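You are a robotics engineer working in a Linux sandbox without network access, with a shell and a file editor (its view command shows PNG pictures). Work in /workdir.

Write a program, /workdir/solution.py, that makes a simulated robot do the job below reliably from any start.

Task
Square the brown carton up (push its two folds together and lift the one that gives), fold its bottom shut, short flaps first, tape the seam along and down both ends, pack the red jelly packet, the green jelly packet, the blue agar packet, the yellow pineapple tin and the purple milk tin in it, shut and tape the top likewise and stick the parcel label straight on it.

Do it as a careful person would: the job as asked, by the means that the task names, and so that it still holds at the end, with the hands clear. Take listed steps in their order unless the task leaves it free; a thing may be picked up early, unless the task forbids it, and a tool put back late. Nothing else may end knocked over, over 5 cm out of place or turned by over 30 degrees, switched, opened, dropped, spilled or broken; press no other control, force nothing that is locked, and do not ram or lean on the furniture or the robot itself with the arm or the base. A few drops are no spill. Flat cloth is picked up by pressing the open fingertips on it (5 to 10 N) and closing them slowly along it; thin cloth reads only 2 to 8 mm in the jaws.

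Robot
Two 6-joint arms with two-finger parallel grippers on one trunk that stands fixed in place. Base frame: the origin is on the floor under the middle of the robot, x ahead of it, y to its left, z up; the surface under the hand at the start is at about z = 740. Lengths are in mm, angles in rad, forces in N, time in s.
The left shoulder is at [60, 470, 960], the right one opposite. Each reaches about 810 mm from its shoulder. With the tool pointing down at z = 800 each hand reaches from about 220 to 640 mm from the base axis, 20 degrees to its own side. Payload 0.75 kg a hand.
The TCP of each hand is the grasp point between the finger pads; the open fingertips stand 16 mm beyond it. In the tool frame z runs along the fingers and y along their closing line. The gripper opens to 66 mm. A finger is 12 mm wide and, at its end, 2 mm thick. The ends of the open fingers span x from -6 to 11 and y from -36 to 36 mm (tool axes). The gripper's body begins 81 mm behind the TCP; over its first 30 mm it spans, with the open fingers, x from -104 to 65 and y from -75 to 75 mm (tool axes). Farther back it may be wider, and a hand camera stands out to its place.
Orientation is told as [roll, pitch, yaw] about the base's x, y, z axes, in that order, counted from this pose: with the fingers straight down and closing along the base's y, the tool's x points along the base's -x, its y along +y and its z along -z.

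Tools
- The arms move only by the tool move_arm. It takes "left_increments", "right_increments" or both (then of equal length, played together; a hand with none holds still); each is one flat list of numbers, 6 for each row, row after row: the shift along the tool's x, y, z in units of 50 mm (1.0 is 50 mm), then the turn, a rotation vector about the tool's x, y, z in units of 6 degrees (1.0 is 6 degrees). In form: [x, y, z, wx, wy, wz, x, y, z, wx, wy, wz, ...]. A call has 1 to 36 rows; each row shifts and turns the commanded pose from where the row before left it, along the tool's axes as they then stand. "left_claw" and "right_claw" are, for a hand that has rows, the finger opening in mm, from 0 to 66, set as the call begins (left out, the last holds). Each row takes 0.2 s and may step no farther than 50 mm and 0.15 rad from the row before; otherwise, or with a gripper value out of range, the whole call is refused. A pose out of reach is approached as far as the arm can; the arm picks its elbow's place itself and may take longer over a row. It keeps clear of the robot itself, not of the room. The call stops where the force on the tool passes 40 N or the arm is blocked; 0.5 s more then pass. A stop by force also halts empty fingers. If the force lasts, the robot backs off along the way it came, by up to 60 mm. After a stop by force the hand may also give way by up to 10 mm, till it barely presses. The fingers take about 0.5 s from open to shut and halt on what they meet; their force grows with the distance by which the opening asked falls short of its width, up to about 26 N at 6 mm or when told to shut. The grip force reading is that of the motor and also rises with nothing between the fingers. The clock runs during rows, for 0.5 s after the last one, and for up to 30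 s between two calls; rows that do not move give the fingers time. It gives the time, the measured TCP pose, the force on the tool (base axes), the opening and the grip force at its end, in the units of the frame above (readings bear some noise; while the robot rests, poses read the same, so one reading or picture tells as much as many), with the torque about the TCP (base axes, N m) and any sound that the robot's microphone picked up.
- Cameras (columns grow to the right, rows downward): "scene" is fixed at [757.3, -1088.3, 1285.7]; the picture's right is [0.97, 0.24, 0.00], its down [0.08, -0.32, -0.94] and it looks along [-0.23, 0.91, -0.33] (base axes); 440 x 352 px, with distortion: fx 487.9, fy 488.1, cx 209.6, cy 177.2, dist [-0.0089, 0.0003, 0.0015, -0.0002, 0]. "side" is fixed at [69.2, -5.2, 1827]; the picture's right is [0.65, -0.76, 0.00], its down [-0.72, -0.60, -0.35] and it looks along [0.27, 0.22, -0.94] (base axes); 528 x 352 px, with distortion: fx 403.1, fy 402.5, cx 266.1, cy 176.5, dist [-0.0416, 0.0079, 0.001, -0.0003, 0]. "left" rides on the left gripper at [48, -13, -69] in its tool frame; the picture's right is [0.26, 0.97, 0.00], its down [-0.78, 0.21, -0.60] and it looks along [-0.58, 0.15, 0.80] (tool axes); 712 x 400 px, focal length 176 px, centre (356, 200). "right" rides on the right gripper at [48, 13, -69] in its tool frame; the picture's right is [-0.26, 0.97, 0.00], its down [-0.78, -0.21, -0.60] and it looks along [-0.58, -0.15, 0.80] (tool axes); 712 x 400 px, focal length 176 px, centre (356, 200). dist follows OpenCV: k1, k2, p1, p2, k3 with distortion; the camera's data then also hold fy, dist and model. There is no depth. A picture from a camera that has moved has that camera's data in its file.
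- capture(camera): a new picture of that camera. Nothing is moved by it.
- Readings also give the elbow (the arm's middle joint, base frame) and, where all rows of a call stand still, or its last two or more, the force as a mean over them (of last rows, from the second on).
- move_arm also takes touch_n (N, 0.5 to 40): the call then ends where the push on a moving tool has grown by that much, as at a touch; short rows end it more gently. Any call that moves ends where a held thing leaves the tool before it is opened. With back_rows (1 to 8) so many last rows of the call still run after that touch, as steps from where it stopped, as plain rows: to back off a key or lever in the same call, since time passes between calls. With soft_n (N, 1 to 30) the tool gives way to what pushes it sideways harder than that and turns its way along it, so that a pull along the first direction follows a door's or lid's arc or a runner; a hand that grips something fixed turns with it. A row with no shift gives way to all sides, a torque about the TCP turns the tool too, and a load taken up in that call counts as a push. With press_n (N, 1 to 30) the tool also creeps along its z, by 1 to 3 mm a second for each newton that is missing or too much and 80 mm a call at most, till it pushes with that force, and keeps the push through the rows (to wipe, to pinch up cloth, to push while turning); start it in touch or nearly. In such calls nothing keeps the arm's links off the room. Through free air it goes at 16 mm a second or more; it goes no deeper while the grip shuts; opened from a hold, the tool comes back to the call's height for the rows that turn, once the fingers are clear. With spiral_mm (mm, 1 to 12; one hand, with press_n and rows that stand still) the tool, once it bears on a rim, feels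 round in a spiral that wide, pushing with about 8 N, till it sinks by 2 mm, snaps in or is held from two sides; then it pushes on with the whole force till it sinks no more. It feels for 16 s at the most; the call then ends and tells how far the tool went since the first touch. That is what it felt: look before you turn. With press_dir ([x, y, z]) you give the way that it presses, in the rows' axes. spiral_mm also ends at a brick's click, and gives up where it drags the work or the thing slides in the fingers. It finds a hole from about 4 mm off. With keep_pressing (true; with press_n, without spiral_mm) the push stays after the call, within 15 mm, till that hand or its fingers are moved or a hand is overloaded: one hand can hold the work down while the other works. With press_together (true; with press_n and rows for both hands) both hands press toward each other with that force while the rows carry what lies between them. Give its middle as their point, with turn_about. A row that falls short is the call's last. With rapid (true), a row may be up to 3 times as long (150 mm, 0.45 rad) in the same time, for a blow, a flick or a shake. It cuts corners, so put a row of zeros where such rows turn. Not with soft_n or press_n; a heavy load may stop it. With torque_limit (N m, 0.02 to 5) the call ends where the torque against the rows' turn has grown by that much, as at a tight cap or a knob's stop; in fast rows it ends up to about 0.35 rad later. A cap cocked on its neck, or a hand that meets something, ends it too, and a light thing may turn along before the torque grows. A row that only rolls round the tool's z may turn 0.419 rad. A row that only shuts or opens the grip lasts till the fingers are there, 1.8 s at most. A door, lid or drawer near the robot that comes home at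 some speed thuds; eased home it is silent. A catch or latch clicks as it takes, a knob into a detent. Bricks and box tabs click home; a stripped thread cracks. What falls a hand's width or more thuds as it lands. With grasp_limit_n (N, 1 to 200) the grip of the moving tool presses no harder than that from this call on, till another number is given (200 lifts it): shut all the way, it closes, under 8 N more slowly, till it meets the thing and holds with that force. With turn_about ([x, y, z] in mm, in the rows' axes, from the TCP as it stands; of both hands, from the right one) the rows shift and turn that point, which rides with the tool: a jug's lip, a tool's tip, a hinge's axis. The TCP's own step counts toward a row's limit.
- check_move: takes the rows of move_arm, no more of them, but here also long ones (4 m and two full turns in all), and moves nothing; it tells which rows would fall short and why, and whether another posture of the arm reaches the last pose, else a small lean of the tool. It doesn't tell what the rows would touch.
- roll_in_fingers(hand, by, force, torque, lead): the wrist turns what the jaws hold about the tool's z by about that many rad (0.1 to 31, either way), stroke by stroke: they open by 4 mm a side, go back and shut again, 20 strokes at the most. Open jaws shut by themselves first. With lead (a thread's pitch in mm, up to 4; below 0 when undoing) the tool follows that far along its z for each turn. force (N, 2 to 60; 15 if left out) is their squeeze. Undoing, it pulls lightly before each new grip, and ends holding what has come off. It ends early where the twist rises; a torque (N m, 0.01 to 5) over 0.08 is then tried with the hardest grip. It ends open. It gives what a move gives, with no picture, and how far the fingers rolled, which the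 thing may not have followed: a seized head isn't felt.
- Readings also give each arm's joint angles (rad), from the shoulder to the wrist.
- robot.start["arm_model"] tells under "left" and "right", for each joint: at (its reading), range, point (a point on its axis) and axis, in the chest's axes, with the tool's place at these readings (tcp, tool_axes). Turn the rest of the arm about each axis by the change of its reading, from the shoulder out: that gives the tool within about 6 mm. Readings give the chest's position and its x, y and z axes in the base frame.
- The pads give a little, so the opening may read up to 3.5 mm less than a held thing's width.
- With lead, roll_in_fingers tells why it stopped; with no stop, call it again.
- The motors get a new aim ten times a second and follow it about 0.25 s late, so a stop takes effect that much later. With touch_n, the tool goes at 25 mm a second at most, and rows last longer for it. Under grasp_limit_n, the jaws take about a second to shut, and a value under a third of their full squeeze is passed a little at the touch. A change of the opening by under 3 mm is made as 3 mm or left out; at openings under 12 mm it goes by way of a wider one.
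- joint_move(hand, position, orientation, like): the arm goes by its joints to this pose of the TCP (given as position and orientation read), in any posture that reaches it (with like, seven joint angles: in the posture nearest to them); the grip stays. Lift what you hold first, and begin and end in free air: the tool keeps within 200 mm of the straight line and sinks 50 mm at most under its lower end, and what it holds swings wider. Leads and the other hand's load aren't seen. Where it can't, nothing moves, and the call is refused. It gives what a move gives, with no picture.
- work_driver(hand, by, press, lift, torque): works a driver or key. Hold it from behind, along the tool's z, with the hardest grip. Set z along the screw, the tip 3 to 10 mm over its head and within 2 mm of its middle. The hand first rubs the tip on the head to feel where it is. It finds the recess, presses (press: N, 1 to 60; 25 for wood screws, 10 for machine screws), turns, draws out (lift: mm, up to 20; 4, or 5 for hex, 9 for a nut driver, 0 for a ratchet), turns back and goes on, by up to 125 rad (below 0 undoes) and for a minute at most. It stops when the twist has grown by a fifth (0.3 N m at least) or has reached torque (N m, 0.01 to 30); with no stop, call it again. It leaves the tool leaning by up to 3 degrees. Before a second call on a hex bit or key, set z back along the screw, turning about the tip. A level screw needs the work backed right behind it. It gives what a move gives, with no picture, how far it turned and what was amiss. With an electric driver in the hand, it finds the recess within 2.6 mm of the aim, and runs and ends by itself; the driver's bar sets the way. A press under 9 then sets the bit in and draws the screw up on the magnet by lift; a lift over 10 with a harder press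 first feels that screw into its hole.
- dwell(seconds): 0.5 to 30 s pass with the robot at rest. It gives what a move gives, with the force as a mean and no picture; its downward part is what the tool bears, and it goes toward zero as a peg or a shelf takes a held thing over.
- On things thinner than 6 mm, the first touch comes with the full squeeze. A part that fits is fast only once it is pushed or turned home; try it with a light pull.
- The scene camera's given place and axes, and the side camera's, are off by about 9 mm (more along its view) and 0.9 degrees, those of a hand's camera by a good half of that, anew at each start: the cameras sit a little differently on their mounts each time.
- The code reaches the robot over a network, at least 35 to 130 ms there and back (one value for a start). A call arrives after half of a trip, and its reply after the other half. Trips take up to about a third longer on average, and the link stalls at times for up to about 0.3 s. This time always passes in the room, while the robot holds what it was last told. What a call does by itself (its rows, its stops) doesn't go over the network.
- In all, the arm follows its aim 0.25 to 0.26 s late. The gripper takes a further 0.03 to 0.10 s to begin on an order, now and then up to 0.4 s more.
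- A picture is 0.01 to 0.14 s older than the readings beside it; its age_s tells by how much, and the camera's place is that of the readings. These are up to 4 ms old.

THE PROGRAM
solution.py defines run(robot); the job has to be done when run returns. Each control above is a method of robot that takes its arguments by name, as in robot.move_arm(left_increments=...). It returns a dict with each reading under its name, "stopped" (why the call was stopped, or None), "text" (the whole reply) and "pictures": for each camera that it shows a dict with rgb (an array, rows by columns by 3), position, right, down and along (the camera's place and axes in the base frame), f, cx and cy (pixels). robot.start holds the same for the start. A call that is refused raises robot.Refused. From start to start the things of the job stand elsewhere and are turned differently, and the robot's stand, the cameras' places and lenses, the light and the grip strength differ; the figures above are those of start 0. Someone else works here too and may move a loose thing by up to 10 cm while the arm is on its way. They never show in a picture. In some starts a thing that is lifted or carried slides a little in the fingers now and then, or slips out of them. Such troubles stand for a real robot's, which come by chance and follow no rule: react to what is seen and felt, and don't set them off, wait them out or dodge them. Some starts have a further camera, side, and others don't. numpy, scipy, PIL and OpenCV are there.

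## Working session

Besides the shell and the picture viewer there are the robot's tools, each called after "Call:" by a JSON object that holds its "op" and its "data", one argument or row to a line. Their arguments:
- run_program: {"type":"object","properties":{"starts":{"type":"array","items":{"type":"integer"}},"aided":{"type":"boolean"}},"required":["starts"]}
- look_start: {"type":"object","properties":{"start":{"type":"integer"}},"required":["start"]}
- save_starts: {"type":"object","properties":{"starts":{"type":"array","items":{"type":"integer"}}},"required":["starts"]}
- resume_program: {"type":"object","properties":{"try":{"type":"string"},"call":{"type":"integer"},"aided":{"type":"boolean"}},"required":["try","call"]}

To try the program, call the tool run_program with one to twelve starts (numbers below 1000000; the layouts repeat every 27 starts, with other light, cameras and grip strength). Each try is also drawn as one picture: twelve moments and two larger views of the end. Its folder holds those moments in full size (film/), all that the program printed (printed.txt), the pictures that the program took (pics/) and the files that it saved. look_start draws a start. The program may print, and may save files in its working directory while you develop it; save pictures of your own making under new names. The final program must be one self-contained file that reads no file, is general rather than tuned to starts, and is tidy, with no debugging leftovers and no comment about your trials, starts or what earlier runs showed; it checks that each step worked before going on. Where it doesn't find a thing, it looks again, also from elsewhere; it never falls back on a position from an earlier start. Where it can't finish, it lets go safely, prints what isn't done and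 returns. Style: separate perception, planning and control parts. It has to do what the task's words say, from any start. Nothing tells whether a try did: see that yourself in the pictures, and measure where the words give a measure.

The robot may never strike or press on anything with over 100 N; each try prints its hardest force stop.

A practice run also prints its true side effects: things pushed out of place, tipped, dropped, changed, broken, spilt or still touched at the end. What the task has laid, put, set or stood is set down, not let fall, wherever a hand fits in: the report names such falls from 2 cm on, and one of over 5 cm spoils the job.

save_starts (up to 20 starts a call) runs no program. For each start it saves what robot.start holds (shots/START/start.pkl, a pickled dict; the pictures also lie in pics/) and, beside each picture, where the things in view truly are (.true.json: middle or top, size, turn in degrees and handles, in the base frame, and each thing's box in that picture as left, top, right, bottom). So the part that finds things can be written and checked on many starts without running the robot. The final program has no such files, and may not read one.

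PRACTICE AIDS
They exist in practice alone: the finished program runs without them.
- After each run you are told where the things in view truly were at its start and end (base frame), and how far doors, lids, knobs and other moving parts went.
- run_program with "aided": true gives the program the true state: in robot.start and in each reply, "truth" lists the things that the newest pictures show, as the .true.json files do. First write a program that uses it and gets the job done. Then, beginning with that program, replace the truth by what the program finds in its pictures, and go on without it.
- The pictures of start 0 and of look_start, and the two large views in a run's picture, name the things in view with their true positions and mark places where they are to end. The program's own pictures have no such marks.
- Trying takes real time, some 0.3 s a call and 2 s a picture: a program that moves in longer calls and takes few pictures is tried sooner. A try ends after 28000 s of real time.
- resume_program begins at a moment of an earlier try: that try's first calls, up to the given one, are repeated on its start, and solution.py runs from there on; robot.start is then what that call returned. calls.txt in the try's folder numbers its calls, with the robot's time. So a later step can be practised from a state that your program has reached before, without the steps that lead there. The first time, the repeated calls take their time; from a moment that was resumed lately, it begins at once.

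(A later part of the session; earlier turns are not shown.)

```bash
cd /workdir && cat prog/2_plan.py
```

```text
# ======================================================================================
# Planning
# ======================================================================================

# ---- From tool poses to rows of joint angles -------------------------------------------

@dataclass(frozen=True)
class Way:
    """A tool pose to go to, with the push to be exerted there (base axes)."""
    p: np.ndarray
    R: np.ndarray
    push: np.ndarray = field(default_factory=ZERO.copy)
    wrist_up: bool = False
    by_joints: bool = False


@dataclass(frozen=True)
class Row:
    q: np.ndarray
    push: np.ndarray

    def toward(self, other, share):
        return Row(self.q + (other.q - self.q) * share, self.push + (other.push - self.push) * share)


def solve(hand, p, R, wrist_up):
    q = inverse(hand, p, R, wrist_up)
    if q is None:
        raise Unreachable(f'the {hand} hand cannot reach {np.round(p).tolist()}')
    return q


def leg(hand, start, way):
    """The row for each share of the leg from start to way: straight, or by the joints."""
    end = Row(solve(hand, way.p, way.R, way.wrist_up), way.push)
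    if way.by_joints or way.wrist_up != (start.q[4] < 0):
        return lambda share: start.toward(end, share)
    first = forward(hand, start.q)
    spin = rotvec(first.R.T @ way.R)

    def row(share):
        p, R = first.p + (way.p - first.p) * share, first.R @ turn(spin * share)
        return replace(start.toward(end, share), q=solve(hand, p, R, way.wrist_up))
    return row


def pieces(hand, a, b, step, spin):
    """Into how many rows the stretch between two rows has to be cut."""
    pa, pb = forward(hand, a.q), forward(hand, b.q)
    return max(np.linalg.norm(pb.p - pa.p) / step, np.abs(b.q - a.q).max() / 0.2,
               np.linalg.norm(rotvec(pa.R.T @ pb.R)) / (spin * DEG), 1e-3)


def plan_rows(starts, ways, step, spin):
    """Cut the hands' ways into rows; the n-th ways of both hands are reached together."""
    ways = {hand: w if isinstance(w, list) else [w] for hand, w in ways.items()}
    rows = [starts]
    for n in range(max(map(len, ways.values()))):
        legs = {hand: leg(hand, rows[-1][hand], w[min(n, len(w) - 1)]) for hand, w in ways.items()}
        count = int(np.ceil(max(pieces(hand, rows[-1][hand], legs[hand](1), step, spin)
                                for hand in ways)))
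        for k in range(1, count + 1):
            last, new = rows[-1], {hand: legs[hand](k / count) for hand in ways}
            if any(np.abs(new[hand].q - last[hand].q).max() > 2.5 for hand in ways):
                raise Unreachable('a wrist would have to turn past its stop')
            cuts = int(np.ceil(max(pieces(hand, last[hand], new[hand], step, spin)
                                   for hand in ways) / 1.15))
            rows += [{hand: last[hand].toward(new[hand], c / cuts) for hand in ways}
                     for c in range(1, cuts + 1)]
    return rows[1:]


# ---- Ways that many steps share --------------------------------------------------------

def reaching(point, R, contact=(0, 0, TIP), push=ZERO, **options):
    """The way that brings a point of the tool (the fingertips, unless told) to a point."""
    return Way(point - R @ vec(*contact), R, push, **options)


def raised(way, by):
    return replace(way, p=way.p + Z * by, push=ZERO)


def drawn_back(way, by):
    return replace(way, p=way.p - way.R[:, 2] * by, push=ZERO)


def both(steps):
    """A list of {hand: way} as {hand: list of ways}."""
    return {hand: [step[hand] for step in steps] for hand in steps[0]}


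def within_reach(hand, way):
    q = inverse(hand, way.p, way.R, way.wrist_up)
    return q is not None and q[2] > 0.75


def passable(hand, ways):
    """Whether the arm can follow these ways, from the first one on."""
    try:
        plan_rows({hand: Row(solve(hand, ways[0].p, ways[0].R, False), ZERO)}, {hand: ways[1:]}, 10, 6)
    except Unreachable:
        return False
    return all(within_reach(hand, way) for way in ways)


def highest(hand, way, height):
    """The way raised to a height over the table, or as near to that as the arm reaches."""
    for rise in np.arange(TABLE + height - way.p[2], 0, -10):
        if within_reach(hand, raised(way, rise)):
            return raised(way, rise)
    return raised(way, 0)


def getting_clear(hand, way, height):
    """Back along the fingers, as far as the arm reaches, and then up."""
    back = next((w for w in (drawn_back(way, by) for by in (50, 25)) if within_reach(hand, w)), raised(way, 0))
    return [back, highest(hand, back, height)]


def over_the_top(hand, start, end, height):
    """Up, across by the joints and down again."""
    return [highest(hand, start, height), replace(highest(hand, end, height), by_joints=True), end]


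def at_joints(hand, q):
    """A way by the joints; q is given for the right arm and mirrored for the left."""
    posture = forward(hand, q * MIRROR if hand == 'left' else q)
    return Way(posture.p, posture.R, by_joints=True)


SURVEY = [vec(*q) for q in (
    (0.30, 0.05, 1.75, 0.00, 1.10, 0.10), (0.55, 0.11, 1.87, 0.18, 0.55, -0.43),
    (0.72, -0.09, 2.05, 0.79, 0.33, 0.36), (0.93, 0.12, 1.62, -0.14, 1.31, 1.07),
    (0.01, 0.64, 1.18, 1.06, 1.71, 1.90), (-0.14, 0.52, 1.46, 0.87, 1.63, -0.25),
    (-0.18, 0.58, 1.51, 0.98, 1.69, -1.77), (0.11, 0.52, 1.38, 0.47, 1.76, -2.81),
    (-0.01, -0.09, 2.47, 1.90, 0.55, -2.54), (0.76, 0.35, 1.36, -0.10, 1.14, -2.52),
    (0.35, 0.20, 1.55, 0.00, 1.20, -0.20))]

REST = vec(0.25, -0.15, 1.75, 0.0, 1.25, 0.0)
LOOKOUTS = [REST + vec(swing, 0, 0, 0, 0.2, 0) for swing in (0.5, 0.1, -0.3)]
GLANCES = ((0, 0, 0), (70, 0, 50), (-70, 0, 50), (0, 80, 50), (0, -80, 50), (0, 0, 110))


def glance(point, R, ahead, number):
    """Looking at a point that lies ahead (tool axes); later glances come from other places."""
    return reaching(point, R, vec(*ahead) + GLANCES[number % len(GLANCES)])


# ---- The tape gun on the table ---------------------------------------------------------

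GUN_WEIGHT, GUN_MIDDLE = 4.0, vec(56, 10, 37)
PAD, PAD_HEIGHT = vec(0, 0, 9), 24.0
END_GRIP, TAPE_GRIP = 90.0, 60.0
GUN_TILT, TAPE_LIFT = 53.0, 45.0


def gun_park(goods):
    """A place for the gun beyond whatever stands on the right."""
    return Spot(485, min(-430, min(spot.y for spot in goods) - 135), 0)


def gun_return(home):
    """The gun's own place, or a finger's width off it where the box has come to stand close by."""
    return replace(home, y=home.y - np.clip(home.y + 215, 0, 15))


def gun_held(spot, flipped, grip, rise=0.0, pitch=0.0, nearer=0.0, pad=PAD_HEIGHT):
    """The fingers on the handle, so far from the gun's middle, which is raised about its roller.

    pitch leans the fingers toward the roller; nearer draws the gun along toward the robot.
    """
    s, lever = -1 if flipped else 1, GUN_END + grip
    u = s * (GUN_END - lever * cos(rise) + pad * sin(rise)) - nearer
    return reaching(spot.at(u, 0, lever * sin(rise) + pad * cos(rise)), aim(spot.yaw, s * pitch), PAD)


def gun_raising(spot, flipped):
    """The gun swings in the fingers till it nearly stands on its roller."""
    nearer = -30 if flipped else spot.x - 400
    return [gun_held(spot, flipped, END_GRIP, 65 * k, 15 * k, nearer * k) for k in (0.2, 0.4, 0.6, 0.8, 1)]


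def gun_laying(spot, flipped):
    """The reverse of raising: the roller touches down first and is drawn to its place."""
    nearer = 25 if flipped else max(-25, spot.x - 415)
    return [gun_held(spot, flipped, END_GRIP, rise, 35 * rise / 65, nearer * share, 2 * GUN_AXIS - PAD_HEIGHT)
            for rise, share in ((65, 1), (55, 0.95), (42, 0.9), (28, 0.85), (14, 0.7), (5, 0), (-0.7, 0))]


def gun_taking(spot):
    """The flipped gun swings to its working angle, and from there on turns with the hand."""
    return [gun_held(spot, True, TAPE_GRIP, rise, min(0, 90 - GUN_TILT - rise), -rise / 4)
            for rise in (0, 12, 25, 37, 45, 65)]


def gun_upright(spot):
    return reaching(spot.at(-90, 0, 270), aim(spot.yaw, GUN_TILT), PAD)


# ---- Squaring the carton and standing it up --------------------------------------------

CORNER, FLANK, FINGER_WIDTH = vec(-6, 0, TIP), vec(-6, 0, TIP - 12), 12.0
POKES = ((17, 46), (24, 40), (12, 50))
STOOD_UP, WORK = Spot(393, 0, -90), Spot(405, 0, -48)


def free_stretch(goods):
    """The y of the nearest goods on the right and on the left of the carton."""
    ys = [spot.y for spot in goods]
    return max([-500] + [y for y in ys if y < -100]), min([400] + [y for y in ys if y > 0])


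def squaring_place(goods):
    """Where both arms reach the flat carton's folds and both hands clear the goods."""
    right, left = free_stretch(goods)
    return Spot(430, np.clip((right + 410 + left - 266) / 2, -70, 120), -90)


def tube_place(goods, label):
    return Spot(465, np.clip(min(free_stretch(goods)[1] - 280, label.y - 350), -95, 0), -90)


def pressing_flat(spot, height, push=ZERO):
    """The fingertips on top of the flat carton."""
    return {hand: reaching(spot.at(u, -35, height), aim(spot.yaw + 90 - s * 90, 24), push=push)
            for (hand, s), u in zip(SIDES, (-50, 190))}


def dragging(start, end):
    steps = []
    for share in (0.02, 0.25, 0.5, 0.75, 1):
        now, ahead = (pressing_flat(start.toward(end, k), 10) for k in (share, share + 0.01))
        steps.append({hand: replace(way, push=1.5 * unit(ahead[hand].p - way.p) - 4 * Z) for hand, way in now.items()})
    return both(steps)


def squeezing(a, b, tilts, squeeze, apart=0.0, down=(0, 0), contacts=(CORNER, CORNER)):
    """The left fingertips at a and the right ones at b, pushing toward each other."""
    line = unit(b - a)
    return {hand: reaching(point - s * apart * unit(line * (1, 1, 0)), aim(heading(s * line), tilt), contact,
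                           s * squeeze * line - weight * Z)
            for (hand, s), point, tilt, weight, contact in zip(SIDES, (a, b), tilts, down, contacts)}


def flat_folds(spot, poke, squeeze, lifted=0.0, apart=0.0, down=0.0):
    """The flat carton between the hands; it gives most easily when poked between its layers.

    poke holds the tilts that bring the fingers' corners to that height as they stand on the table.
    """
    left, right = (FINGER_WIDTH * sin(tilt) for tilt in poke)
    a = spot.at(-LENGTH / 2, 0, left + 5 * lifted)
    b = spot.at(LENGTH / 2 + WIDTH - 10 * lifted ** 2, 0, right + 85 * lifted)
    return squeezing(a, b, (poke[0] + 12 * lifted, poke[1] - 14 * lifted), squeeze, apart, (down, down))


def open_folds(spot, shear, tipped, squeeze, apart=0.0, down=0.0):
    """The opened carton between the hands, tipped up about its lower right crease."""
    crease, rise = spot.at(LENGTH / 2, 0, BOARD + min(3, tipped)), shear - tipped
    tilts = max(17 + min(18, tipped), rise - 40), 8 + 0.4 * tipped
    skin = BOARD * sin(rise) * spot.U
    a = crease + LENGTH * (Z * sin(tipped) - spot.U * cos(tipped)) - skin
    b = crease + WIDTH * (Z * sin(rise) + spot.U * cos(rise)) + skin
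    a[2] = max(a[2], TABLE + FINGER_WIDTH * sin(tilts[0]))
    b += spot.U * (TIP - FLANK[2]) * max(0, sin(tilts[1] + rise - 90))
    return squeezing(a, b, tilts, squeeze, apart, (down, 0), (CORNER, FLANK))


def pushing_open(spot, shear):
    """The right fold is pushed up along its arc, as far as the left hand leaves room."""
    return both([open_folds(spot, angle, 0, 3, down=1) for angle in np.linspace(shear, max(shear, 66), 4)])


def overbending(start, end, shear):
    """Card springs back, so it is bent as far past square as it goes."""
    states = ((max(78, shear + 8), 10, 5), (max(94, shear + 16), 28, 5), (115, 42, 5), (135, 50, 6), (135, 50, 13))
    return both([open_folds(start.toward(end, min(1, n / 3)), *state) for n, state in enumerate(states)])


def letting_out(spot):
    return both([open_folds(spot, *state) for state in ((125, 40, 4), (108, 25, 3), (95, 14, 2), (85, 6, 1), (80, 6, 0, 20))])


def pinch(spot, middle, tumble=90.0, tilt=24.0):
    """Both hands on the short flaps; at tumble 0 these point at the robot, at 90 up."""
    lever = about(spot.U, -tumble) @ spot.V * -102
    R = aim(spot.yaw + 90, tilt)
    return {hand: Way(spot.at(-s * (LENGTH + BOARD) / 2, 0, middle) + lever, R) for hand, s in SIDES}


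def to_lying_flaps(tube):
    """From the robot's side onto the short flaps of the lying carton."""
    high, near, there = (pinch(spot, HALF_WIDTH, 0, tilt) for spot, tilt in
                         ((tube.shifted(v=-50), 30), (tube, 55), (tube, 65)))
    return [{hand: raised(drawn_back(high[hand], 15), 140) for hand in HANDS},
            {hand: drawn_back(near[hand], 45) for hand in HANDS},
            {hand: drawn_back(there[hand], 25) for hand in HANDS}, there]


def tumbling(start, end):
    return both([pinch(start.toward(end, a / 90), STANDING * sin(a) + HALF_WIDTH * cos(a) + 14 - a / 15, a, 65 - a)
                 for a in range(0, 91, 10)])


def carrying(start, end, middle):
    return both([pinch(start.toward(end, share), middle + 10) for share in (0, 0.25, 0.5, 0.75, 1)])


def box_glance(spot, top, number=0):
    """Both cameras on the box, each from its own side."""
    return {hand: glance(spot.at(height=top - 40), aim(-s * 72, 32), (-20, 0, 200), number) for hand, s in SIDES}


# ---- Flaps -----------------------------------------------------------------------------

@dataclass(frozen=True)
class Box:
    """The opened carton: the left hand has the short flap at -u and the long flap at +v."""
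    spot: Spot
    middle: float

    @property
    def top(self):
        return self.middle + LONG_HINGE + BOARD / 2

    def tips(self, u, v, over, azimuth, tilt, down=0.0):
        """The fingertips so far over the shut box's top."""
        return reaching(self.spot.at(u, v, self.top + over), aim(azimuth, tilt), push=-down * Z)

    def on_flap(self, hand, long, angle, radius, R, force=0.0, face=1):
        """The fingertips on a flap's outer (1) or inner (-1) face."""
        s = dict(SIDES)[hand]
        out, side, hinge = (s * self.spot.V, WIDTH, LONG_HINGE) if long else (-s * self.spot.U, LENGTH, SHORT_HINGE)
        normal = face * (out * cos(angle) + Z * sin(angle))
        point = (self.spot.at(height=self.middle + hinge - 1) + out * (side + BOARD) / 2
                 + radius * (Z * cos(angle) - out * sin(angle)) + 6.5 * normal)
        return reaching(point, R, push=-force * normal)

    def straddling(self, states):
        """Both hands, closing along the box; a state is u, v, height over the top and tilt."""
        return both([{hand: self.tips(-s * u, v, over, self.spot.yaw + 90, tilt) for hand, s in SIDES}
                     for u, v, over, tilt in states])


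OVER_SHORT_FLAP = ((156, 10, 87, 25),)
SHORT_FLAP_IN = ((156, 22, 42, 18), (135, 22, 37, 18), (108, 22, 27, 18), (100, 22, 7, 18), (101, 22, -30, 18),
                 (103, 22, -30, 18))
OFF_SHORT_FLAP = ((99, 22, 22, 18), (120, 10, 92, 25))


def folding_long(box, hand, start):
    """Closed fingers push a long flap from outside until it lies flat."""
    R = aim(-dict(SIDES)[hand] * 90, 45)
    return [box.on_flap(hand, True, angle, 56, R, np.interp(angle, (-60, 0, 12, 88), (0, 1.5, 3, 6)))
            for angle in range(start, 91, 15)]


def outside_long(box, hand, v, over):
    """Over a long flap's edge and down on its outer side."""
    s = dict(SIDES)[hand]
    return [box.tips(-s * 20, s * v, 100, -s * 90, 45), box.tips(0, s * v, over, -s * 90, 45)]


def off_long(box, hand):
    s = dict(SIDES)[hand]
    return [box.tips(0, s * 30, 42, -s * 90, 45), box.tips(-s * 30, s * 60, 95, -s * 90, 45)]


def splaying(box, long):
    """From inside, the flaps are bent outward to make room for the hands."""
    def axes(hand):
        return aim(-60 if hand == 'left' else 70, 35) if long else aim(box.spot.yaw + 90, 22)
    steps = [{hand: box.on_flap(hand, long, angle, 55, axes(hand), 2 * (angle <= 0), -1) for hand in HANDS}
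             for angle in (20, 0, -20, -40, -60, -80)]
    return both([{hand: raised(way, 45) for hand, way in steps[0].items()}] + steps
                + [{hand: raised(way, 85) for hand, way in steps[-2].items()}])


def on_short(box, hand, angle, radius):
    force = np.interp(angle, (-60, 0, 90), (0, 1.5, 2))
    return box.on_flap(hand, False, angle, radius, aim(-dict(SIDES)[hand] * 90, 50), force)


def folding_short(box):
    """The splayed short flaps of the full box are pushed in with closed fingers."""
    outside = [{hand: box.tips(-s * 192, 0, over, -s * 90, 50) for hand, s in SIDES} for over in (115, 14)]
    return both(outside + [{hand: on_short(box, hand, angle, min(62, 63 - angle / 6)) for hand in HANDS}
                           for angle in (-65, -45, -30, -15, 0, 20, 40, 60, 80, 100, 114)])


def off_short(box):
    """The left hand eases its short flap; the right one leaves its own."""
    return {'left': on_short(box, 'left', 97, 40),
            'right': [box.tips(66, 0, 6, 90, 50), box.tips(80, 0, 66, 90, 50)]}


def bridging(box):
    """The right hand's open fingers come down on both short flaps."""
    return [box.tips(u, -35, over, box.spot.yaw + 90, 25)
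            for u, over in ((27, 66), (19, 31), (13, 11), (2, -2), (0, -13))]


def to_far_long(box):
    return [box.tips(-75, 0, 16, -90, 50), box.tips(-110, 0, 96, -90, 50), *outside_long(box, 'left', 165, 20)]


def holding_far_long(box):
    """The left hand folds the far long flap, keeping to its own side, and holds it down."""
    ways = folding_long(replace(box, spot=box.spot.shifted(u=-33)), 'left', -60)
    return ways + [replace(ways[-1], push=-14 * Z)]


def off_bridge(box):
    """The right hand leans away from the left one as it rises."""
    return [box.tips(0, -44, 14, box.spot.yaw + 90, 34), box.tips(8, -95, 70, box.spot.yaw + 100, 40),
            outside_long(box, 'right', 165, 20)[0]]


# ---- Taping ----------------------------------------------------------------------------

# The roller's way: u, v, height over the top, the gun's lean, push along u, push down.
UP_FIRST_END = ((-121, 0, -6, 0, 11, 0), (-122, 0, -4, 5, 2, 0), (-122, 0, 21, 8, 1, 0), (-97, 0, 21, 8, 0, 0))
ONTO_SEAM = ((-97, 0, 12, 8, 0, 14),)
SEAM_START = ((-70, 0, 12, 8, 2.5, 13),)
ALONG_SEAM = ((0, 0, 12, 15, 2.5, 13), (96, 0, 12, 45, 2.5, 9))
DOWN_SECOND_END = ((100, 0, 13, 58, 3, 0), (138, 0, 13, 62, 3, 0), (138, 0, -11, 66, 1, 2), (121, 0, -13, 68, -8, 1),
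                   (121, 0, -58, 68, -8, 2))
CUTTING = ((121, 0, -56, 34, -5, 0),)
OFF_SECOND_END = ((160, 0, -56, 40, 0, 0), (190, -100, 41, 20, 0, 0))
AT_FIRST_END = ((-123, 0, -57, 0, 0, 0), (-121, 0, -57, -3, 11, 0))


def to_first_end(box):
    return ((-150, -140, 160 - box.top, 0, 0, 0), (-150, -60, max(-57, 75 - box.top), 0, 0, 0), (-140, 0, -57, 0, 0, 0))


def rolling(box, hold, states):
    spot = box.spot
    return [reaching(spot.at(u, v, box.top + over), about(spot.V, lean) @ aim(spot.yaw + 90, hold.tilt), hold.roller,
                     along * spot.U - down * Z) for u, v, over, lean, along, down in states]


def landing(box):
    """The left hand's open fingers press both long flaps down, then lean out of the gun's way."""
    yaw = box.spot.yaw
    return [box.tips(30, 0, over, yaw + swivel, tilt, down) for over, swivel, tilt, down in (
        (85, -18, 28, 0), (46, -18, 28, 2), (8, -18, 28, 8), (7, -42, 35, 6), (7, -60, 50, 6), (5, -65, 55, 17))]


def making_way(box):
    yaw = box.spot.yaw
    return [box.tips(30, 0, 9, yaw - 65, 55), box.tips(30, 15, 51, yaw - 65, 55), box.tips(-10, 110, 91, yaw - 52, 55)]


def steadying(box):
    return [box.tips(-35, 0, over, box.spot.yaw - 27, 45, down) for over, down in ((61, 0), (16, 0), (5, 4), (3, 20))]


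SHOWING_GUN = reaching(vec(400, -235, TABLE + 270), aim(75, GUN_TILT), PAD)


def fit_to_tape(hold):
    return abs(hold.tilt - USUAL_HOLD.tilt) < 7 and np.linalg.norm(hold.roller - USUAL_HOLD.roller) < 20


def gun_glance(number):
    return {'left': glance(SHOWING_GUN.p - 60 * Z, aim(-80, 55), (-30, 0, 250), number)}


def end_glances(box, number):
    """Each camera on the end of the box that lies on its side."""
    return {hand: glance(box.spot.at(-s * 95, 0, box.top - 30), aim(azimuth, 32), (-20, 0, 175), number)
            for (hand, s), azimuth in zip(SIDES, (-65, 85))}


# ---- Turning the box over --------------------------------------------------------------

def by_corners(spot, middle, roll, pitch, apart=1.0, squeeze=0.0, spin=180.0):
    """Open fingers astride two opposite corners; the box is rolled about the line between them."""
    diagonal = HALF_LENGTH * spot.U - HALF_WIDTH * spot.V
    rolled = about(unit(diagonal), roll)
    ways = {}
    for hand, s in SIDES:
        inward = s * unit(spot.U - spot.V)
        R = rolled @ aim(heading(inward), 90 - pitch, -s * spin)
        point = spot.at(height=middle) + rolled @ (-s * diagonal + (33 - apart) * inward - 22 * Z)
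        ways[hand] = reaching(point, R, push=s * squeeze * unit(diagonal))
    return ways


def to_corners(spot):
    """The wrists wind up beforehand, so that they can make the half turn."""
    return ([by_corners(spot, STANDING + 100, 0, 35, 70, spin=spin) for spin in (0, 60, 120, 180)]
            + [by_corners(spot, STANDING, 0, 35, apart) for apart in (45, 4)])


def off_corners(spot):
    return [by_corners(spot, middle, 180, pitch, apart)
            for middle, pitch, apart in ((SITTING - 2, -35, 2), (SITTING + 13, -35, 50), (200, -45, 60))]


def turning_over(start, end):
    aloft = Spot(415, 5, -52)
    return both([by_corners(start, STANDING + 25, 0, 33, squeeze=12)]
                + [by_corners(aloft, 195, roll, 30 - roll / 3, squeeze=12) for roll in range(0, 181, 15)]
                + [by_corners(end, middle, 180, -35, squeeze=12) for middle in (140, 65)])


def turned_over(spot):
    return spot.shifted(yaw=-2 * np.arctan2(HALF_WIDTH, HALF_LENGTH) / DEG)


# ---- Packing ---------------------------------------------------------------------------

@dataclass(frozen=True)
class Cell:
    """A good's place in the box, and how the hand tilts along it and leans off its wall."""
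    u: float
    v: float
    tilt: float
    lean: float


CELLS = dict(zip(GOODS, (Cell(62, 29, 28, 15), Cell(62, -29, 28, -15), Cell(-64, -26, 8, -8),
                         Cell(-68, 28, 8, 15), Cell(-8, 15, 0, 15))))
CARRYING = 215.0


def nearer_hand(spot):
    return 'left' if spot.y > 0 else 'right'


@dataclass(frozen=True)
class Obstacle:
    """A block on the table that the hand has to keep out of."""
    spot: Spot
    length: float
    width: float
    height: float

    def distance(self, points):
        local = (points - self.spot.at(height=self.height / 2)) @ about(Z, self.spot.yaw)
        beyond = np.abs(local) - vec(self.length, self.width, self.height) / 2
        return (np.linalg.norm(np.maximum(beyond, 0), axis=1) + np.minimum(beyond.max(1), 0)).min()


def obstacles(goods, label, gun_spot, box):
    return [Obstacle(spot, good.length, good.width, good.height) for good, spot in goods.items()] + [
        Obstacle(label, LABEL_LENGTH + 10, LABEL_WIDTH + 10, FEEDER + 5),
        Obstacle(label.shifted(u=25), 128, 130, FEEDER + 5),
        Obstacle(gun_spot.shifted(v=17), 2 * GUN_END, 130, 2 * GUN_AXIS),
        Obstacle(box.spot, LENGTH + 30, WIDTH + 30, box.top + 50)]


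def hand_points(gap):
    """Points on the outside of the fingers, the gripper's body and the camera (tool axes)."""
    fingers = [(x * np.interp(back, (-TIP, 81), (6, 22)),
                y * (gap / 2 + np.interp(back, (-TIP, 0, 20, 40, 81), (2, 8, 20, 28, 42))), -back)
               for back in np.arange(-TIP, 81, 6) for x in (-1, 1) for y in (-1, 1)]
    body = [(x, y, -81) for x in (-30, 0, 30) for y in (-75, 0, 75)]
    return np.array(fingers + body + [(x, y, z) for x, z in ((-104, -85), (65, -62)) for y in (-30, 0, 30)])


def opening_for(good):
    return good.width + 11


def picking(good, spot, around):
    """The plainest grasp that leaves the hand room among the obstacles around."""
    hand, tilt, points = nearer_hand(spot), CELLS[good].tilt, hand_points(opening_for(good))
    if good.lid:
        usual = -80 if hand == 'left' else -20
        axes = [aim(usual + swivel, tilt) for swivel in (0, 20, -20, 40, -40, 60)]
    else:
        axes = [about(spot.U, lean) @ aim(spot.yaw + half_turn, tilt)
                for leans in ((0, 10, -10), (20, -20)) for half_turn in (0, 180) for lean in leans]

    def room(way):
        return min([5] + [obstacle.distance(points @ way.R.T + way.p) for obstacle in around])
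    ways = [Way(spot.at(height=good.height - 1 + 12 * abs(R[2, 1])), R) for R in axes]
    ways = [way for way in ways if passable(hand, [drawn_back(way, 85), way, *lifting(hand, way)])]
    if not ways:
        raise Unreachable(f'the {good.name} lies out of reach')
    return max(ways, key=room)


def lifting(hand, way):
    """Straight off the table, then back along the fingers and up past the flaps."""
    return [raised(way, 30), *getting_clear(hand, raised(way, 30), CARRYING)]


def packing(box, good):
    cell, spot = CELLS[good], box.spot
    upright = aim(spot.yaw, cell.tilt)
    middle = upright.T @ vec(0, 0, 1 - good.height / 2)
    height = FLOOR + good.height / 2 + good.width / 2 * sin(abs(cell.lean)) + 3
    return reaching(spot.at(cell.u, cell.v, height), about(spot.U, cell.lean) @ upright, middle)


# ---- The label -------------------------------------------------------------------------

LABEL_V, LABEL_BITE = -30.0, 12.0


def at_label(spot, u, height, tilt=70):
    """The left fingers, one above the other, pointing along the label."""
    return reaching(spot.at(u, 0, height), aim(spot.yaw, tilt, 90), wrist_up=True)


def peeling(label):
    end = LABEL_BITE - LABEL_LENGTH / 2
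    return [at_label(label, end - back, FEEDER + up) for back, up in ((45, 22), (0, 2), (30, 12), (100, 42), (120, 102))]


def laying_label(box):
    """The drooping far end touches first; the hand then sinks and draws back."""
    line = box.spot.shifted(v=LABEL_V)
    return [at_label(line, u, box.top + over, tilt) for u, over, tilt in (
        (-26, 95, 70), (-26, 58, 70), (-32, 40, 68), (-40, 23, 65), (-44, 6, 62),
        (-44, 13, 62), (-80, 17, 62), (-130, 65, 62))]


def ready_to_dab(box):
    return box.tips(120, -100, 165, 60, 20)


def dabbing(box, u):
    return [box.tips(u, LABEL_V + v, over, box.spot.yaw + 90, 20, down)
            for v in (-18, 18) for over, down in ((14, 0), (2, 7), (14, 0))]
```

```bash
cd /workdir && cat prog/3_control.py && cat dev/harness.py
```

```text
# ======================================================================================
# Control
# ======================================================================================

JOINT_STIFFNESS = vec(75, 270, 200, 75, 150, 11) * 1000
MAX_ROWS = 36


class Stopped(Mishap):
    """The robot refused a move or ended it early."""


@dataclass
class Load:
    """What a hand carries, and the point at which it pushes (tool axes)."""
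    weight: float = 0.0
    middle: np.ndarray = field(default_factory=ZERO.copy)
    contact: np.ndarray = field(default_factory=ZERO.copy)


class Arm:
    """Turns true joint angles and wanted pushes into commands for one soft arm."""

    def __init__(self, hand, calibration):
        self.hand = hand
        self.calibration = calibration
        self.load = Load()
        self.command = self.goal = self.drag = None

    def true_joints(self, reply):
        return read_joints(reply, self.hand) + self.calibration.joints(self.hand)

    def reset(self, reply):
        """After a stop the arm is told to stay where it is."""
        self.goal, self.drag = Row(self.true_joints(reply), ZERO), np.zeros(6)
        self.command = self.command_for(self.goal)

    def lead(self, posture, q):
        """How far the command has to lie ahead to make up for sag and friction."""
        upper, fore = np.sin(q[1] + ELBOW_OFFSET), np.sin(q[1] + q[2])
        along = posture.axes @ np.cross(Z, posture.R[:, 2])
        across = posture.axes @ np.cross(Z, posture.R[:, 0])
        sag = vec(0, -17.3 * upper - 8.9 * fore - 3.4 * along[1], -6.9 * fore - 4.9 * along[2],
                  -6.8 * along[3] + 3.4 * across[3], -4.2 * along[4] + 2 * across[4], 0)
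        friction = vec(2, 6.5 + 13 * abs(upper), 7 + 2 * along[2], 3.5, 3.5, 3.5)
        return (sag + friction * self.drag) / 1000

    def command_for(self, row):
        posture = forward(self.hand, row.q)
        lift = self.load.weight * Z
        torque = (np.cross(posture.R @ self.load.contact, row.push)
                  + np.cross(posture.R @ self.load.middle, lift))
        give = posture.jacobian(posture.p).T @ np.r_[row.push + lift, torque] / JOINT_STIFFNESS
        q = row.q - self.calibration.joints(self.hand) + self.lead(posture, row.q) + give
        aimed = forward(self.hand, q)
        return aimed.p, aimed.R

    def advance(self, row):
        """The shift and turn, in the robot's units, that lead on to this row."""
        self.drag = np.clip(self.drag + (row.q - self.goal.q) / 0.004, -1, 1)
        (p0, R0), (p1, R1) = self.command, self.command_for(row)
        shift, spin = R0.T @ (p1 - p0), rotvec(R0.T @ R1)
        shift *= min(1, 49.5 / max(np.linalg.norm(shift), 1e-9))
        spin *= min(1, 0.148 / max(np.linalg.norm(spin), 1e-9))
        self.command, self.goal = (p0 + R0 @ shift, R0 @ turn(spin)), row
        return [*(shift / 50), *(spin / (6 * DEG))]


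class Arms:
    """Both arms: plays planned ways and tells how they went."""

    def __init__(self, robot, calibration):
        self.robot = robot
        self.reply = robot.start
        self.arm = {hand: Arm(hand, calibration) for hand in HANDS}
        self.reset()

    def reset(self):
        for arm in self.arm.values():
            arm.reset(self.reply)

    def call(self, control, **arguments):
        try:
            self.reply = control(**arguments)
            reason = self.reply['stopped'] or next((key for key in self.reply if 'out of reach' in key), None)
        except self.robot.Refused as refusal:
            reason = f'refused: {refusal}'
        if reason:
            self.reset()
            raise Stopped(reason)

    def pose(self, hand):
        return forward(hand, self.arm[hand].true_joints(self.reply))

    def goal(self, hand):
        row = self.arm[hand].goal
        posture = forward(hand, row.q)
        return Way(posture.p, posture.R, row.push, wrist_up=row.q[4] < 0)

    def gap(self, hand):
        return self.reply[hand + '_finger_gap']

    def carry(self, hand, load=None):
        self.arm[hand].load = load or Load()

    def jump(self, hand, q):
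        """A move by the joints, after which the commanded pose is known."""
        arm = self.arm[hand]
        arm.goal, arm.drag = Row(q, ZERO), np.zeros(6)
        p, R = arm.command = arm.command_for(arm.goal)
        like = np.insert(q * MIRROR if hand == 'left' else q, 2, 0.0)
        angles = Rotation.from_matrix(R @ DOWN).as_euler('xyz')
        self.call(self.robot.joint_move, hand=hand, position=p.tolist(), orientation=angles.tolist(),
                  like=like.tolist())

    def move(self, ways, step=25.0, spin=6.0, hold=0, claw=None, grip=None):
        """Play ways ({hand: way or list}) together; claw is one opening or {hand: opening}."""
        rows = plan_rows({hand: self.arm[hand].goal for hand in ways}, ways, step, spin)
        options = {} if grip is None else {'grasp_limit_n': grip}
        if claw is not None:
            openings = claw if isinstance(claw, dict) else dict.fromkeys(ways, claw)
            options.update({hand + '_claw': float(gap) for hand, gap in openings.items()})
        rows += rows[-1:] * hold
        for first in range(0, len(rows), MAX_ROWS):
            for hand in ways:
                options[hand + '_increments'] = [float(x) for row in rows[first:first + MAX_ROWS]
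                                                 for x in self.arm[hand].advance(row[hand])]
            self.call(self.robot.move_arm, **options)

    def travel(self, ways, height, claw=None):
        """Go to poses by way of a height over the table."""
        self.move({hand: over_the_top(hand, self.goal(hand), way, height) for hand, way in ways.items()},
                  step=40, spin=8, hold=1, claw=claw)

    def rest(self, *hands):
        self.travel({hand: at_joints(hand, REST) for hand in hands}, 290)

    def stay(self, hands, rows, claw=None, grip=None):
        self.move({hand: self.goal(hand) for hand in hands}, hold=rows - 1, claw=claw, grip=grip)

    def shift(self, hand, by, **options):
        goal = self.goal(hand)
        self.move({hand: replace(goal, p=goal.p + by, push=ZERO)}, **options)

    def wait(self, seconds):
        self.call(self.robot.dwell, seconds=seconds)

    def view(self, hand):
        picture = self.robot.capture(camera=hand)['pictures'][hand]
        return View(hand, read_joints(self.reply, hand), self.gap(hand), picture, self.arm[hand].calibration)


# ---------------------------------------------------------------- development harness
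import os, pickle, glob, time, builtins
np.set_printoptions(precision=1, suppress=True, linewidth=220)
def log(*a):
    if os.getcwd().startswith('/workdir/runs'):
        with open('log.txt', 'a') as f: builtins.print(*a, file=f)
    else: builtins.print(*a)
class Spy:
    def __init__(s, robot, n=0):
        s.r = robot; s.start = robot.start; s.n = n; s.Refused = robot.Refused; s.last = robot.start
        s.truth = {t['name']: t for t in robot.start.get('truth', [])}; s.seen = dict(s.truth); s.tag = ''; s.pic = 0
    def __getattr__(s, name):
        def call(**k):
            r = getattr(s.r, name)(**k); s.n += 1
            if name == 'capture':
                s.seen = {t['name']: t for t in r.get('truth', [])}; s.truth.update(s.seen)
                c = k['camera']; p = r['pictures'][c]
                with open('views.pkl', 'ab') as f:
                    pickle.dump(dict(n=s.n, cam=c, tag=s.tag, seen=s.seen, reply={a: b for a, b in s.last.items() if a not in ('pictures', 'truth', 'text', 'arm_model')}, pic={a: b for a, b in p.items() if a != 'rgb'}), f)
            else: s.last = r
            return r
        return call
_move = Arms.move
def _logged(s, ways, *a, **k):
    err = None
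    try: _move(s, ways, *a, **k)
    except Stopped as e: err = e
    r = s.reply; out = []
    for h in ways:
        P = s.pose(h); w = ways[h][-1] if isinstance(ways[h], list) else ways[h]
        out.append(f"{h[0]} {np.round(P.p).astype(int)} e{np.round(P.p - w.p).astype(int)} F{np.round(r[h + '_force']).astype(int)} g{r[h + '_finger_gap']:.0f}/{r[h + '_finger_force']:.0f}")
    log(f"#{s.robot.n} {s.robot.tag}", ' | '.join(out).replace('[ ', '[').replace('  ', ' ').replace('  ', ' '), r.get('heard') or '', 'STOP ' + str(err)[:110] if err else '')
    if err: raise err
Arms.move = _logged
def fmt(x):
    if isinstance(x, Spot): return '(%.0f,%.0f,%.0f)' % astuple(x)
    if isinstance(x, Fit): return f'{np.round(x.values).astype(int)} m{x.match:.2f} n{x.count} s{x.spread[:3].max():.1f}'
    return str(x)
_bf = best_fit
def best_fit(views, build, guesses, spread, kind, *a, **k):
    f = _bf(views, build, guesses, spread, kind, *a, **k); log('   fit', kind, fmt(f)); return f
WATCH = None
def carton_truth(T):
    t = T.get('brown carton') or dict(centre='', yaw=0, tilt='')
    g = lambda n: '%.0f' % T[n]['now'] if n in T else '?'
    return f"{t['centre']} y{t['yaw']:.0f} t{t['tilt']} sh {g('brown carton right wall')} " + ' '.join(e[0] + ':' + ','.join(g(f'brown carton {w} {e} flap') for w in ('front', 'right', 'back', 'left')) for e in ('bottom', 'top'))
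def peek(R, cam='scene'):
    R.capture(camera=cam); T = R.seen
    log('      T', carton_truth(T) if 'gun' not in R.tag else '', *[f"{n}{t['centre']} y{t['yaw']} t{t['tilt']}" for n, t in T.items() if WATCH and any(w in n for w in WATCH) and 'centre' in t and 'yaw' in t])
PEEK = set()
_mv = Arms.move
def _peeking(s, *a, **k):
    try: _mv(s, *a, **k)
    finally:
        if s.robot.tag in PEEK: peek(s.robot)
Arms.move = _peeking
_lg = Job.let_go
def _let_go(s):
    import sys; log('   LETGO', repr(sys.exc_info()[1])[:100]); _lg(s)
Job.let_go = _let_go
def _watch(name):
    f = globals()[name]
    def g(*a, **k):
        r = f(*a, **k)
        if not r if name != 'shows_tape' else r: log('   CHECK', name, r)
        return r
    globals()[name] = g
for _n in 'shows_in_box seam_is_taped ends_are_taped shows_tape fit_to_tape'.split(): _watch(_n)
def fingerprint(r): return np.r_[r['time'], r['left_position'], r['right_position']]
def develop(robot, stages, resume=None):
    R = Spy(robot); job = Job(R)
    if robot.start['time'] > 0:
        best = None
        for f in sorted(glob.glob('/workdir/runs/*/after_*.pkl'))[-400:]:
            st = pickle.load(open(f, 'rb'))
            if 'print' in st: d = np.abs(st['print'] - fingerprint(robot.start)).sum()
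            else:
                try: d = 0.3 + abs(float(open(os.path.dirname(f) + '/calls.txt').readlines()[st['n'] - 1].split()[1]) - robot.start['time'])
                except Exception: continue
            if best is None or d < best[0]: best = (d, f, st)
        d, f, state = best; done = f.split('after_')[1][:-4]; log('RESUMED', f[14:], round(d, 2))
        if d > 2: print('NO MATCH', d); return
        if done in stages: stages = stages[stages.index(done) + 1:]
        R.n = state['n']; job.calibration.__dict__.update(state['cal'])
        for k, v in state['job'].items(): setattr(job, k, thaw(v))
        for h in HANDS:
            a = job.arms.arm[h]; a.command, q, push, a.drag, load = state['arm'][h]; a.goal = Row(q, push); a.load = Load(*load)
    for name in stages:
        R.tag = name
        try: getattr(job, name.rstrip('12'))()
        except Trouble as e:
            log('TROUBLE', name, repr(e)); print('TROUBLE', name, repr(e)); peek(R); return job
        log('DONE', name, R.n, carton_truth(R.truth)); print(name, R.n, end='; ')
        pickle.dump(dict(n=R.n, print=fingerprint(R.last), cal=job.calibration.__dict__, job={k: freeze(v) for k, v in job.__dict__.items() if k not in ('arms', 'calibration', 'views', 'set_down')},
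                         arm={h: (a.command, a.goal.q, a.goal.push, a.drag, astuple(a.load)) for h, a in job.arms.arm.items()}), open(f'after_{name}.pkl', 'wb'))
    return job
def freeze(v):
    if isinstance(v, Box): return ('Box', (freeze(v.spot), v.middle))
    if isinstance(v, (Spot, Good, Hold)): return (type(v).__name__, astuple(v))
    if isinstance(v, dict): return ('dict', [(freeze(a), freeze(b)) for a, b in v.items()])
    return ('raw', v)
def thaw(v):
    if v[0] == 'Box': return Box(thaw(v[1][0]), v[1][1])
    return v[1] if v[0] == 'raw' else {thaw(a): thaw(b) for a, b in v[1]} if v[0] == 'dict' else globals()[v[0]](*v[1])
```

```bash
cd /workdir && sed -n 1,330p prog/4_job.py
```

```text
# ======================================================================================
# The job
# ======================================================================================

OPEN = 66
GENTLE, LIGHT, FIRM = 10, 12, 200
TRIES = 3
FLAT = 8
UPRIGHT, SPLAYED, AJAR, SHUT = (0,) * 4, (-45,) * 4, (55, 85, 55, 85), (90,) * 4


class Job:
    """The steps, each of which looks before it acts and checks what it did."""

    def __init__(self, robot):
        self.calibration = Calibration()
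        self.arms = Arms(robot, self.calibration)
        self.carton = self.box = self.label = self.gun = self.gun_home = self.gun_place = self.hold = None
        self.shear, self.flaps, self.flipped = 2.0, UPRIGHT, False
        self.goods, self.views, self.set_down = {}, [], None

    def steps(self):
        return (('find the things', self.survey), ('lay the tape gun ready', self.park_gun),
                ('square the carton up', self.square), ('stand it up', self.stand_up),
                ('fold its bottom shut', self.fold_bottom), ('tape the bottom', self.tape),
                ('turn the box over', self.turn_box), ('pack the goods', self.fill),
                ('fold the top shut', self.fold_top), ('tape the top', self.tape),
                ('put the tape gun back', self.return_gun), ('stick the label on', self.stick_label))

    # ---- Trying and letting go ---------------------------------------------------------

    def repeat(self, failure, act, done, tries=TRIES):
        """Call act(number) till done() tells that it has worked."""
        for number in range(tries):
            try:
                act(number)
            except Mishap:
                self.let_go()
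            if done():
                return
        raise Trouble(failure)

    def let_go(self):
        """Set down what a hand still holds, open both and lift them clear."""
        arms, set_down, self.set_down = self.arms, self.set_down, None
        if set_down:
            with suppress(Mishap):
                set_down()
        for hand in HANDS:
            arms.carry(hand)
        with suppress(Mishap):
            arms.stay(HANDS, 4, claw=OPEN)
        for hand in sorted(HANDS, key=lambda h: -arms.pose(h).p[2]):
            with suppress(Mishap):
                arms.move({hand: getting_clear(hand, arms.goal(hand), 260)}, step=15)
                arms.jump(hand, arms.arm[hand].goal.q)

    # ---- Looking -----------------------------------------------------------------------

    def look(self, ways, height=0):
        self.arms.travel(ways, height, claw=OPEN)
        self.views = [self.arms.view(hand) for hand in ways]
        return self.views

    def sweep(self, postures, height=0):
        """Pictures from both hands in a series of postures."""
        return [view for n, q in enumerate(postures)
                for view in self.look({hand: at_joints(hand, q) for hand in HANDS}, 0 if n else height)]

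    def search(self, find, glances, height, tries=len(GLANCES)):
        """Look from one place after another till find(views) gives something."""
        for number in range(tries):
            with suppress(Mishap):
                found = find(self.look(glances(number), height))
                if found:
                    return found
        return None

    def close_in(self, sought, find, glances, spot, height):
        """Follow a thing up till it is seen where it was expected; if it is lost, sweep the table."""
        for _ in range(2 * TRIES):
            found = self.search(lambda views: find(views, spot), lambda n: glances(spot, n), height)
            if found and found.distance(spot) < 20:
                return found
            spot = found or next(iter(sought.guess(self.sweep(LOOKOUTS, 290))), None)
            if spot is None:
                break
        raise Trouble(f'the {sought.name} is not to be found')

    def survey(self):
        def act(number):
            postures = [q + vec(-0.12 * number, 0, 0, 0, 0, 0) for q in SURVEY]
            for hand in HANDS:
                self.arms.jump(hand, postures[0] * (MIRROR if hand == 'left' else 1))
            views = self.sweep(postures)
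            self.carton = calibrate(views, self.calibration)
            self.gun = likeliest(views, sought_gun(False))
            self.label = likeliest(views, sought_label())
            self.goods = {good: likeliest(views, sought_good(good), self.gun if good.kind == 'red' else None)
                          for good in GOODS}
            self.arms.rest(*HANDS)

        def likeliest(views, sought, avoid=None):
            return next(iter(sought.guess(views, avoid=avoid)), None)

        def done():
            return all((self.carton, self.gun, self.label, *self.goods.values()))
        self.repeat('not all of them are to be seen', act, done)

    # ---- The tape gun on the table -----------------------------------------------------

    def see_gun(self):
        def find(views, spot):
            found = find_gun(views, spot, self.flipped)
            if found:
                self.flipped = found[1]
            return found and found[0]

        def glances(spot, number):
            handle = spot.at(95 if self.flipped else -75, 0, GUN_AXIS)
            return {'right': glance(handle, aim(spot.yaw, 0), (0, 0, 90), number)}
        self.gun = self.close_in(sought_gun(self.flipped), find, glances, self.gun, 200)

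    def holds_gun(self):
        return 15 < self.arms.gap('right') < 27

    def grasp_gun(self, grip):
        """Take the handle lightly, so that the gun can swing in the fingers."""
        way = gun_held(self.gun, self.flipped, grip)
        self.arms.move({'right': raised(way, 45)}, claw=52)
        self.arms.move({'right': way}, step=10)
        self.arms.stay(['right'], 9, claw=0, grip=LIGHT)
        if not self.holds_gun():
            raise Mishap('the fingers missed the handle')
        self.arms.carry('right', Load(GUN_WEIGHT / 3))

    def lower_gun(self, ways, spot, flipped):
        """The roller is on the table: let the gun swing down and let go of it."""
        self.arms.carry('right', Load(GUN_WEIGHT / 3))
        self.arms.move({'right': ways}, step=15, claw=0, grip=LIGHT)
        self.gun, self.flipped, self.set_down = spot, flipped, None
        self.arms.carry('right')
        self.arms.stay(['right'], 4, claw=55)
        self.arms.shift('right', Z * 60)

    def turn_gun_over(self, flipped, target):
        """Turn the gun end over end till it lies at target, flipped or not."""
        def act(number):
            self.grasp_gun(END_GRIP)
            raising = gun_raising(self.gun, self.flipped)
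            arms.move({'right': raising}, step=15)
            arms.stay(['right'], 3, claw=0, grip=FIRM)
            arms.carry('right', Load(GUN_WEIGHT))
            self.set_down = lay_down
            arms.move({'right': raised(raising[-1], 55)}, step=20)
            lay_down()

        def lay_down():
            if self.holds_gun():
                laying = gun_laying(target, not self.flipped)
                arms.move({'right': [raised(laying[0], 55), laying[0]]}, step=20)
                self.lower_gun(laying[1:], target, not self.flipped)

        def done():
            self.see_gun()
            return (self.flipped == flipped and self.gun.distance(target) < 28
                    and abs(self.gun.yaw - target.yaw) < 18)
        arms = self.arms
        self.repeat('the tape gun cannot be turned over', act, done, 2 * TRIES)

    def park_gun(self):
        self.see_gun()
        self.gun_home, self.gun_place = self.gun, gun_park(self.goods.values())
        self.turn_gun_over(True, self.gun_place)
        self.arms.rest('right')

    def return_gun(self):
        self.arms.rest('left')
        self.see_gun()
        self.turn_gun_over(False, gun_return(self.gun_home))
        self.arms.rest('right')

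    # ---- Setting the carton up ---------------------------------------------------------

    def see_lying(self):
        middle = self.carton.shifted(u=WIDTH / 2 * cos(self.shear))
        top = 40 + 0.8 * WIDTH * sin(self.shear)
        found = self.search(lambda views: find_lying(views, self.carton, self.shear),
                            lambda n: box_glance(middle, top, n), 260)
        if not found:
            raise Trouble('the carton is not to be found')
        self.carton, self.shear = found.spot, found.values[3]

    def bring_carton(self):
        """Drag the flat carton to where both arms reach its folds."""
        def act(number):
            arms.travel(pressing_flat(self.carton, 40), 160, claw=40)
            arms.move(pressing_flat(self.carton, 10, -4 * Z), step=8, hold=1)
            arms.move(dragging(self.carton, place), step=10, spin=3)
            self.carton = place
            arms.move({hand: [replace(way, push=-2 * Z), raised(way, 40)]
                       for hand, way in pressing_flat(place, 10).items()}, step=12)

        def done():
            self.see_lying()
            return self.carton.distance(place) < 20 and abs(self.carton.yaw - place.yaw) < 8
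        arms, place = self.arms, squaring_place(self.goods.values())
        if not done():
            self.repeat('the carton cannot be brought within reach', act, done, TRIES + 1)

    def corner(self, hand):
        posture = self.arms.pose(hand)
        return posture.p + posture.R @ CORNER

    def span(self):
        return np.linalg.norm(self.corner('left') - self.corner('right'))

    def take_folds(self, poke):
        """Fingertips jam when they slide on the table, so the left hand hovers as it closes up."""
        arms, upright = self.arms, (3, poke[1])
        beside = flat_folds(self.carton, upright, 0, apart=10, down=1)
        arms.travel({hand: raised(way, 30) for hand, way in beside.items()}, 160, claw=56)
        arms.move(beside, step=8, hold=1)
        hover = arms.pose('left').p[2] - beside['left'].p[2] + 2.5
        stop = self.carton.local(self.corner('right'))[0]
        spot = self.carton.shifted(u=stop - LENGTH / 2 - WIDTH)
        pushing = flat_folds(spot, upright, 5)['left']
        arms.move({'left': [raised(beside['left'], hover + 1), replace(pushing, p=pushing.p + Z * hover)]},
                  step=5, hold=2)
        fold = spot.shifted(u=spot.local(self.corner('left'))[0] + LENGTH / 2)
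        landed = flat_folds(fold, poke, 0, apart=2, down=1)['left']
        arms.move({'left': [raised(landed, hover + 2), landed]}, step=5, spin=4, hold=1)
        self.carton = spot.toward(fold, 0.5)
        arms.move(flat_folds(self.carton, poke, 8, down=1), hold=2)

    def break_open(self, poke):
        """Push the flat carton's folds together and lift the right one till it gives."""
        self.take_folds(poke)
        arms, spot = self.arms, self.carton
        near = self.carton = replace(spot, x=385)
        arms.move(both([flat_folds(spot.toward(near, k), poke, 8, k) for k in (0.1, 0.4, 0.7, 1)]), step=10, hold=1)
        flat = self.span()
        for squeeze in range(11, 30, 2):
            arms.move(flat_folds(near, poke, squeeze, 1), hold=1)
            if self.span() < flat - 8:
                self.shear = 45
                return True
        arms.move(both([flat_folds(near, poke, 7, k) for k in (1, 0.6, 0.3, 0)]), step=10)
        arms.move(flat_folds(near, poke, 0, apart=14), step=8)
        return False

    def take_open_folds(self):
        beside = open_folds(self.carton, self.shear, 0, 0, 12)
        self.arms.travel({hand: raised(way, 30) for hand, way in beside.items()}, 200, claw=56)
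        self.arms.move(beside, step=8)
        return True

    def square(self):
        def act(number):
            if self.shear < FLAT:
                self.bring_carton()
            for hand in HANDS:
                arms.carry(hand, Load(contact=CORNER))
            if self.break_open(POKES[number % len(POKES)]) if self.shear < FLAT else self.take_open_folds():
                arms.move(pushing_open(self.carton, self.shear), step=7)
                arms.move(overbending(self.carton, place, self.shear), step=8, hold=3)
                arms.move(letting_out(place), step=8)
                self.carton, self.shear = place, 80
            for hand in HANDS:
                arms.carry(hand)

        def done():
            self.see_lying()
            return self.shear > 55
        arms, place = self.arms, tube_place(self.goods.values(), self.label)
        self.repeat('the carton does not open', act, done, 2 * TRIES)

    def pinch_flaps(self):
        self.arms.stay(HANDS, 7, claw=0, grip=LIGHT)
        log('   pinch', [self.arms.gap(h) for h in HANDS])

    def stand_up(self):
        def act(number):
            if number:
                self.see_lying()
                if self.shear < 55:
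                    self.square()
            tube = self.carton.shifted(u=WIDTH / 2 * cos(self.shear))
            ways = to_lying_flaps(tube)
            arms.travel(ways[0], 260, claw=40)
            arms.move(both(ways[1:-1]))
            arms.move(ways[-1], step=10)
            self.pinch_flaps()
            arms.move(tumbling(tube, STOOD_UP), step=15)
            arms.move(pinch(STOOD_UP, STANDING - 2, tilt=-25), step=5)
            arms.stay(HANDS, 4, claw=20)
            self.box = Box(STOOD_UP, STANDING)
            self.carry_box()
        arms, self.box = self.arms, Box(STOOD_UP, STANDING)
        self.repeat('the carton does not stand', act, lambda: self.sees_box(UPRIGHT))

    # ---- The opened box ----------------------------------------------------------------

    def sees_box(self, flaps, kind='card', hands=HANDS):
        """Look for the box with its upper flaps at about these angles; update its place and theirs."""
        box = self.box
        top = box.top + FLAP * max(0, cos(min(np.abs(flaps))))

        def glances(number):
            return {hand: way for hand, way in box_glance(box.spot, top, number).items() if hand in hands}
        found = self.search(lambda views: find_box(views, box.spot, box.middle, flaps, kind), glances, top + 45)
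        if found:
            self.box, self.flaps = replace(box, spot=found.spot), found.values[4:]
        return bool(found)

    def see_box(self, flaps, kind='card', hands=HANDS):
        if not self.sees_box(flaps, kind, hands):
            raise Trouble('the box is not to be found')

    def carry_box(self):
        """The fingers stand open astride the upright short flaps: take the box to the work place."""
        arms, start, middle = self.arms, self.box.spot, self.box.middle
        arms.move(pinch(start, middle))
        self.pinch_flaps()
        arms.move(carrying(start, WORK, middle), step=10)
        self.box = Box(WORK, middle)
        arms.move(pinch(WORK, middle - 2), step=5)
        arms.stay(HANDS, 4, claw=30)
```

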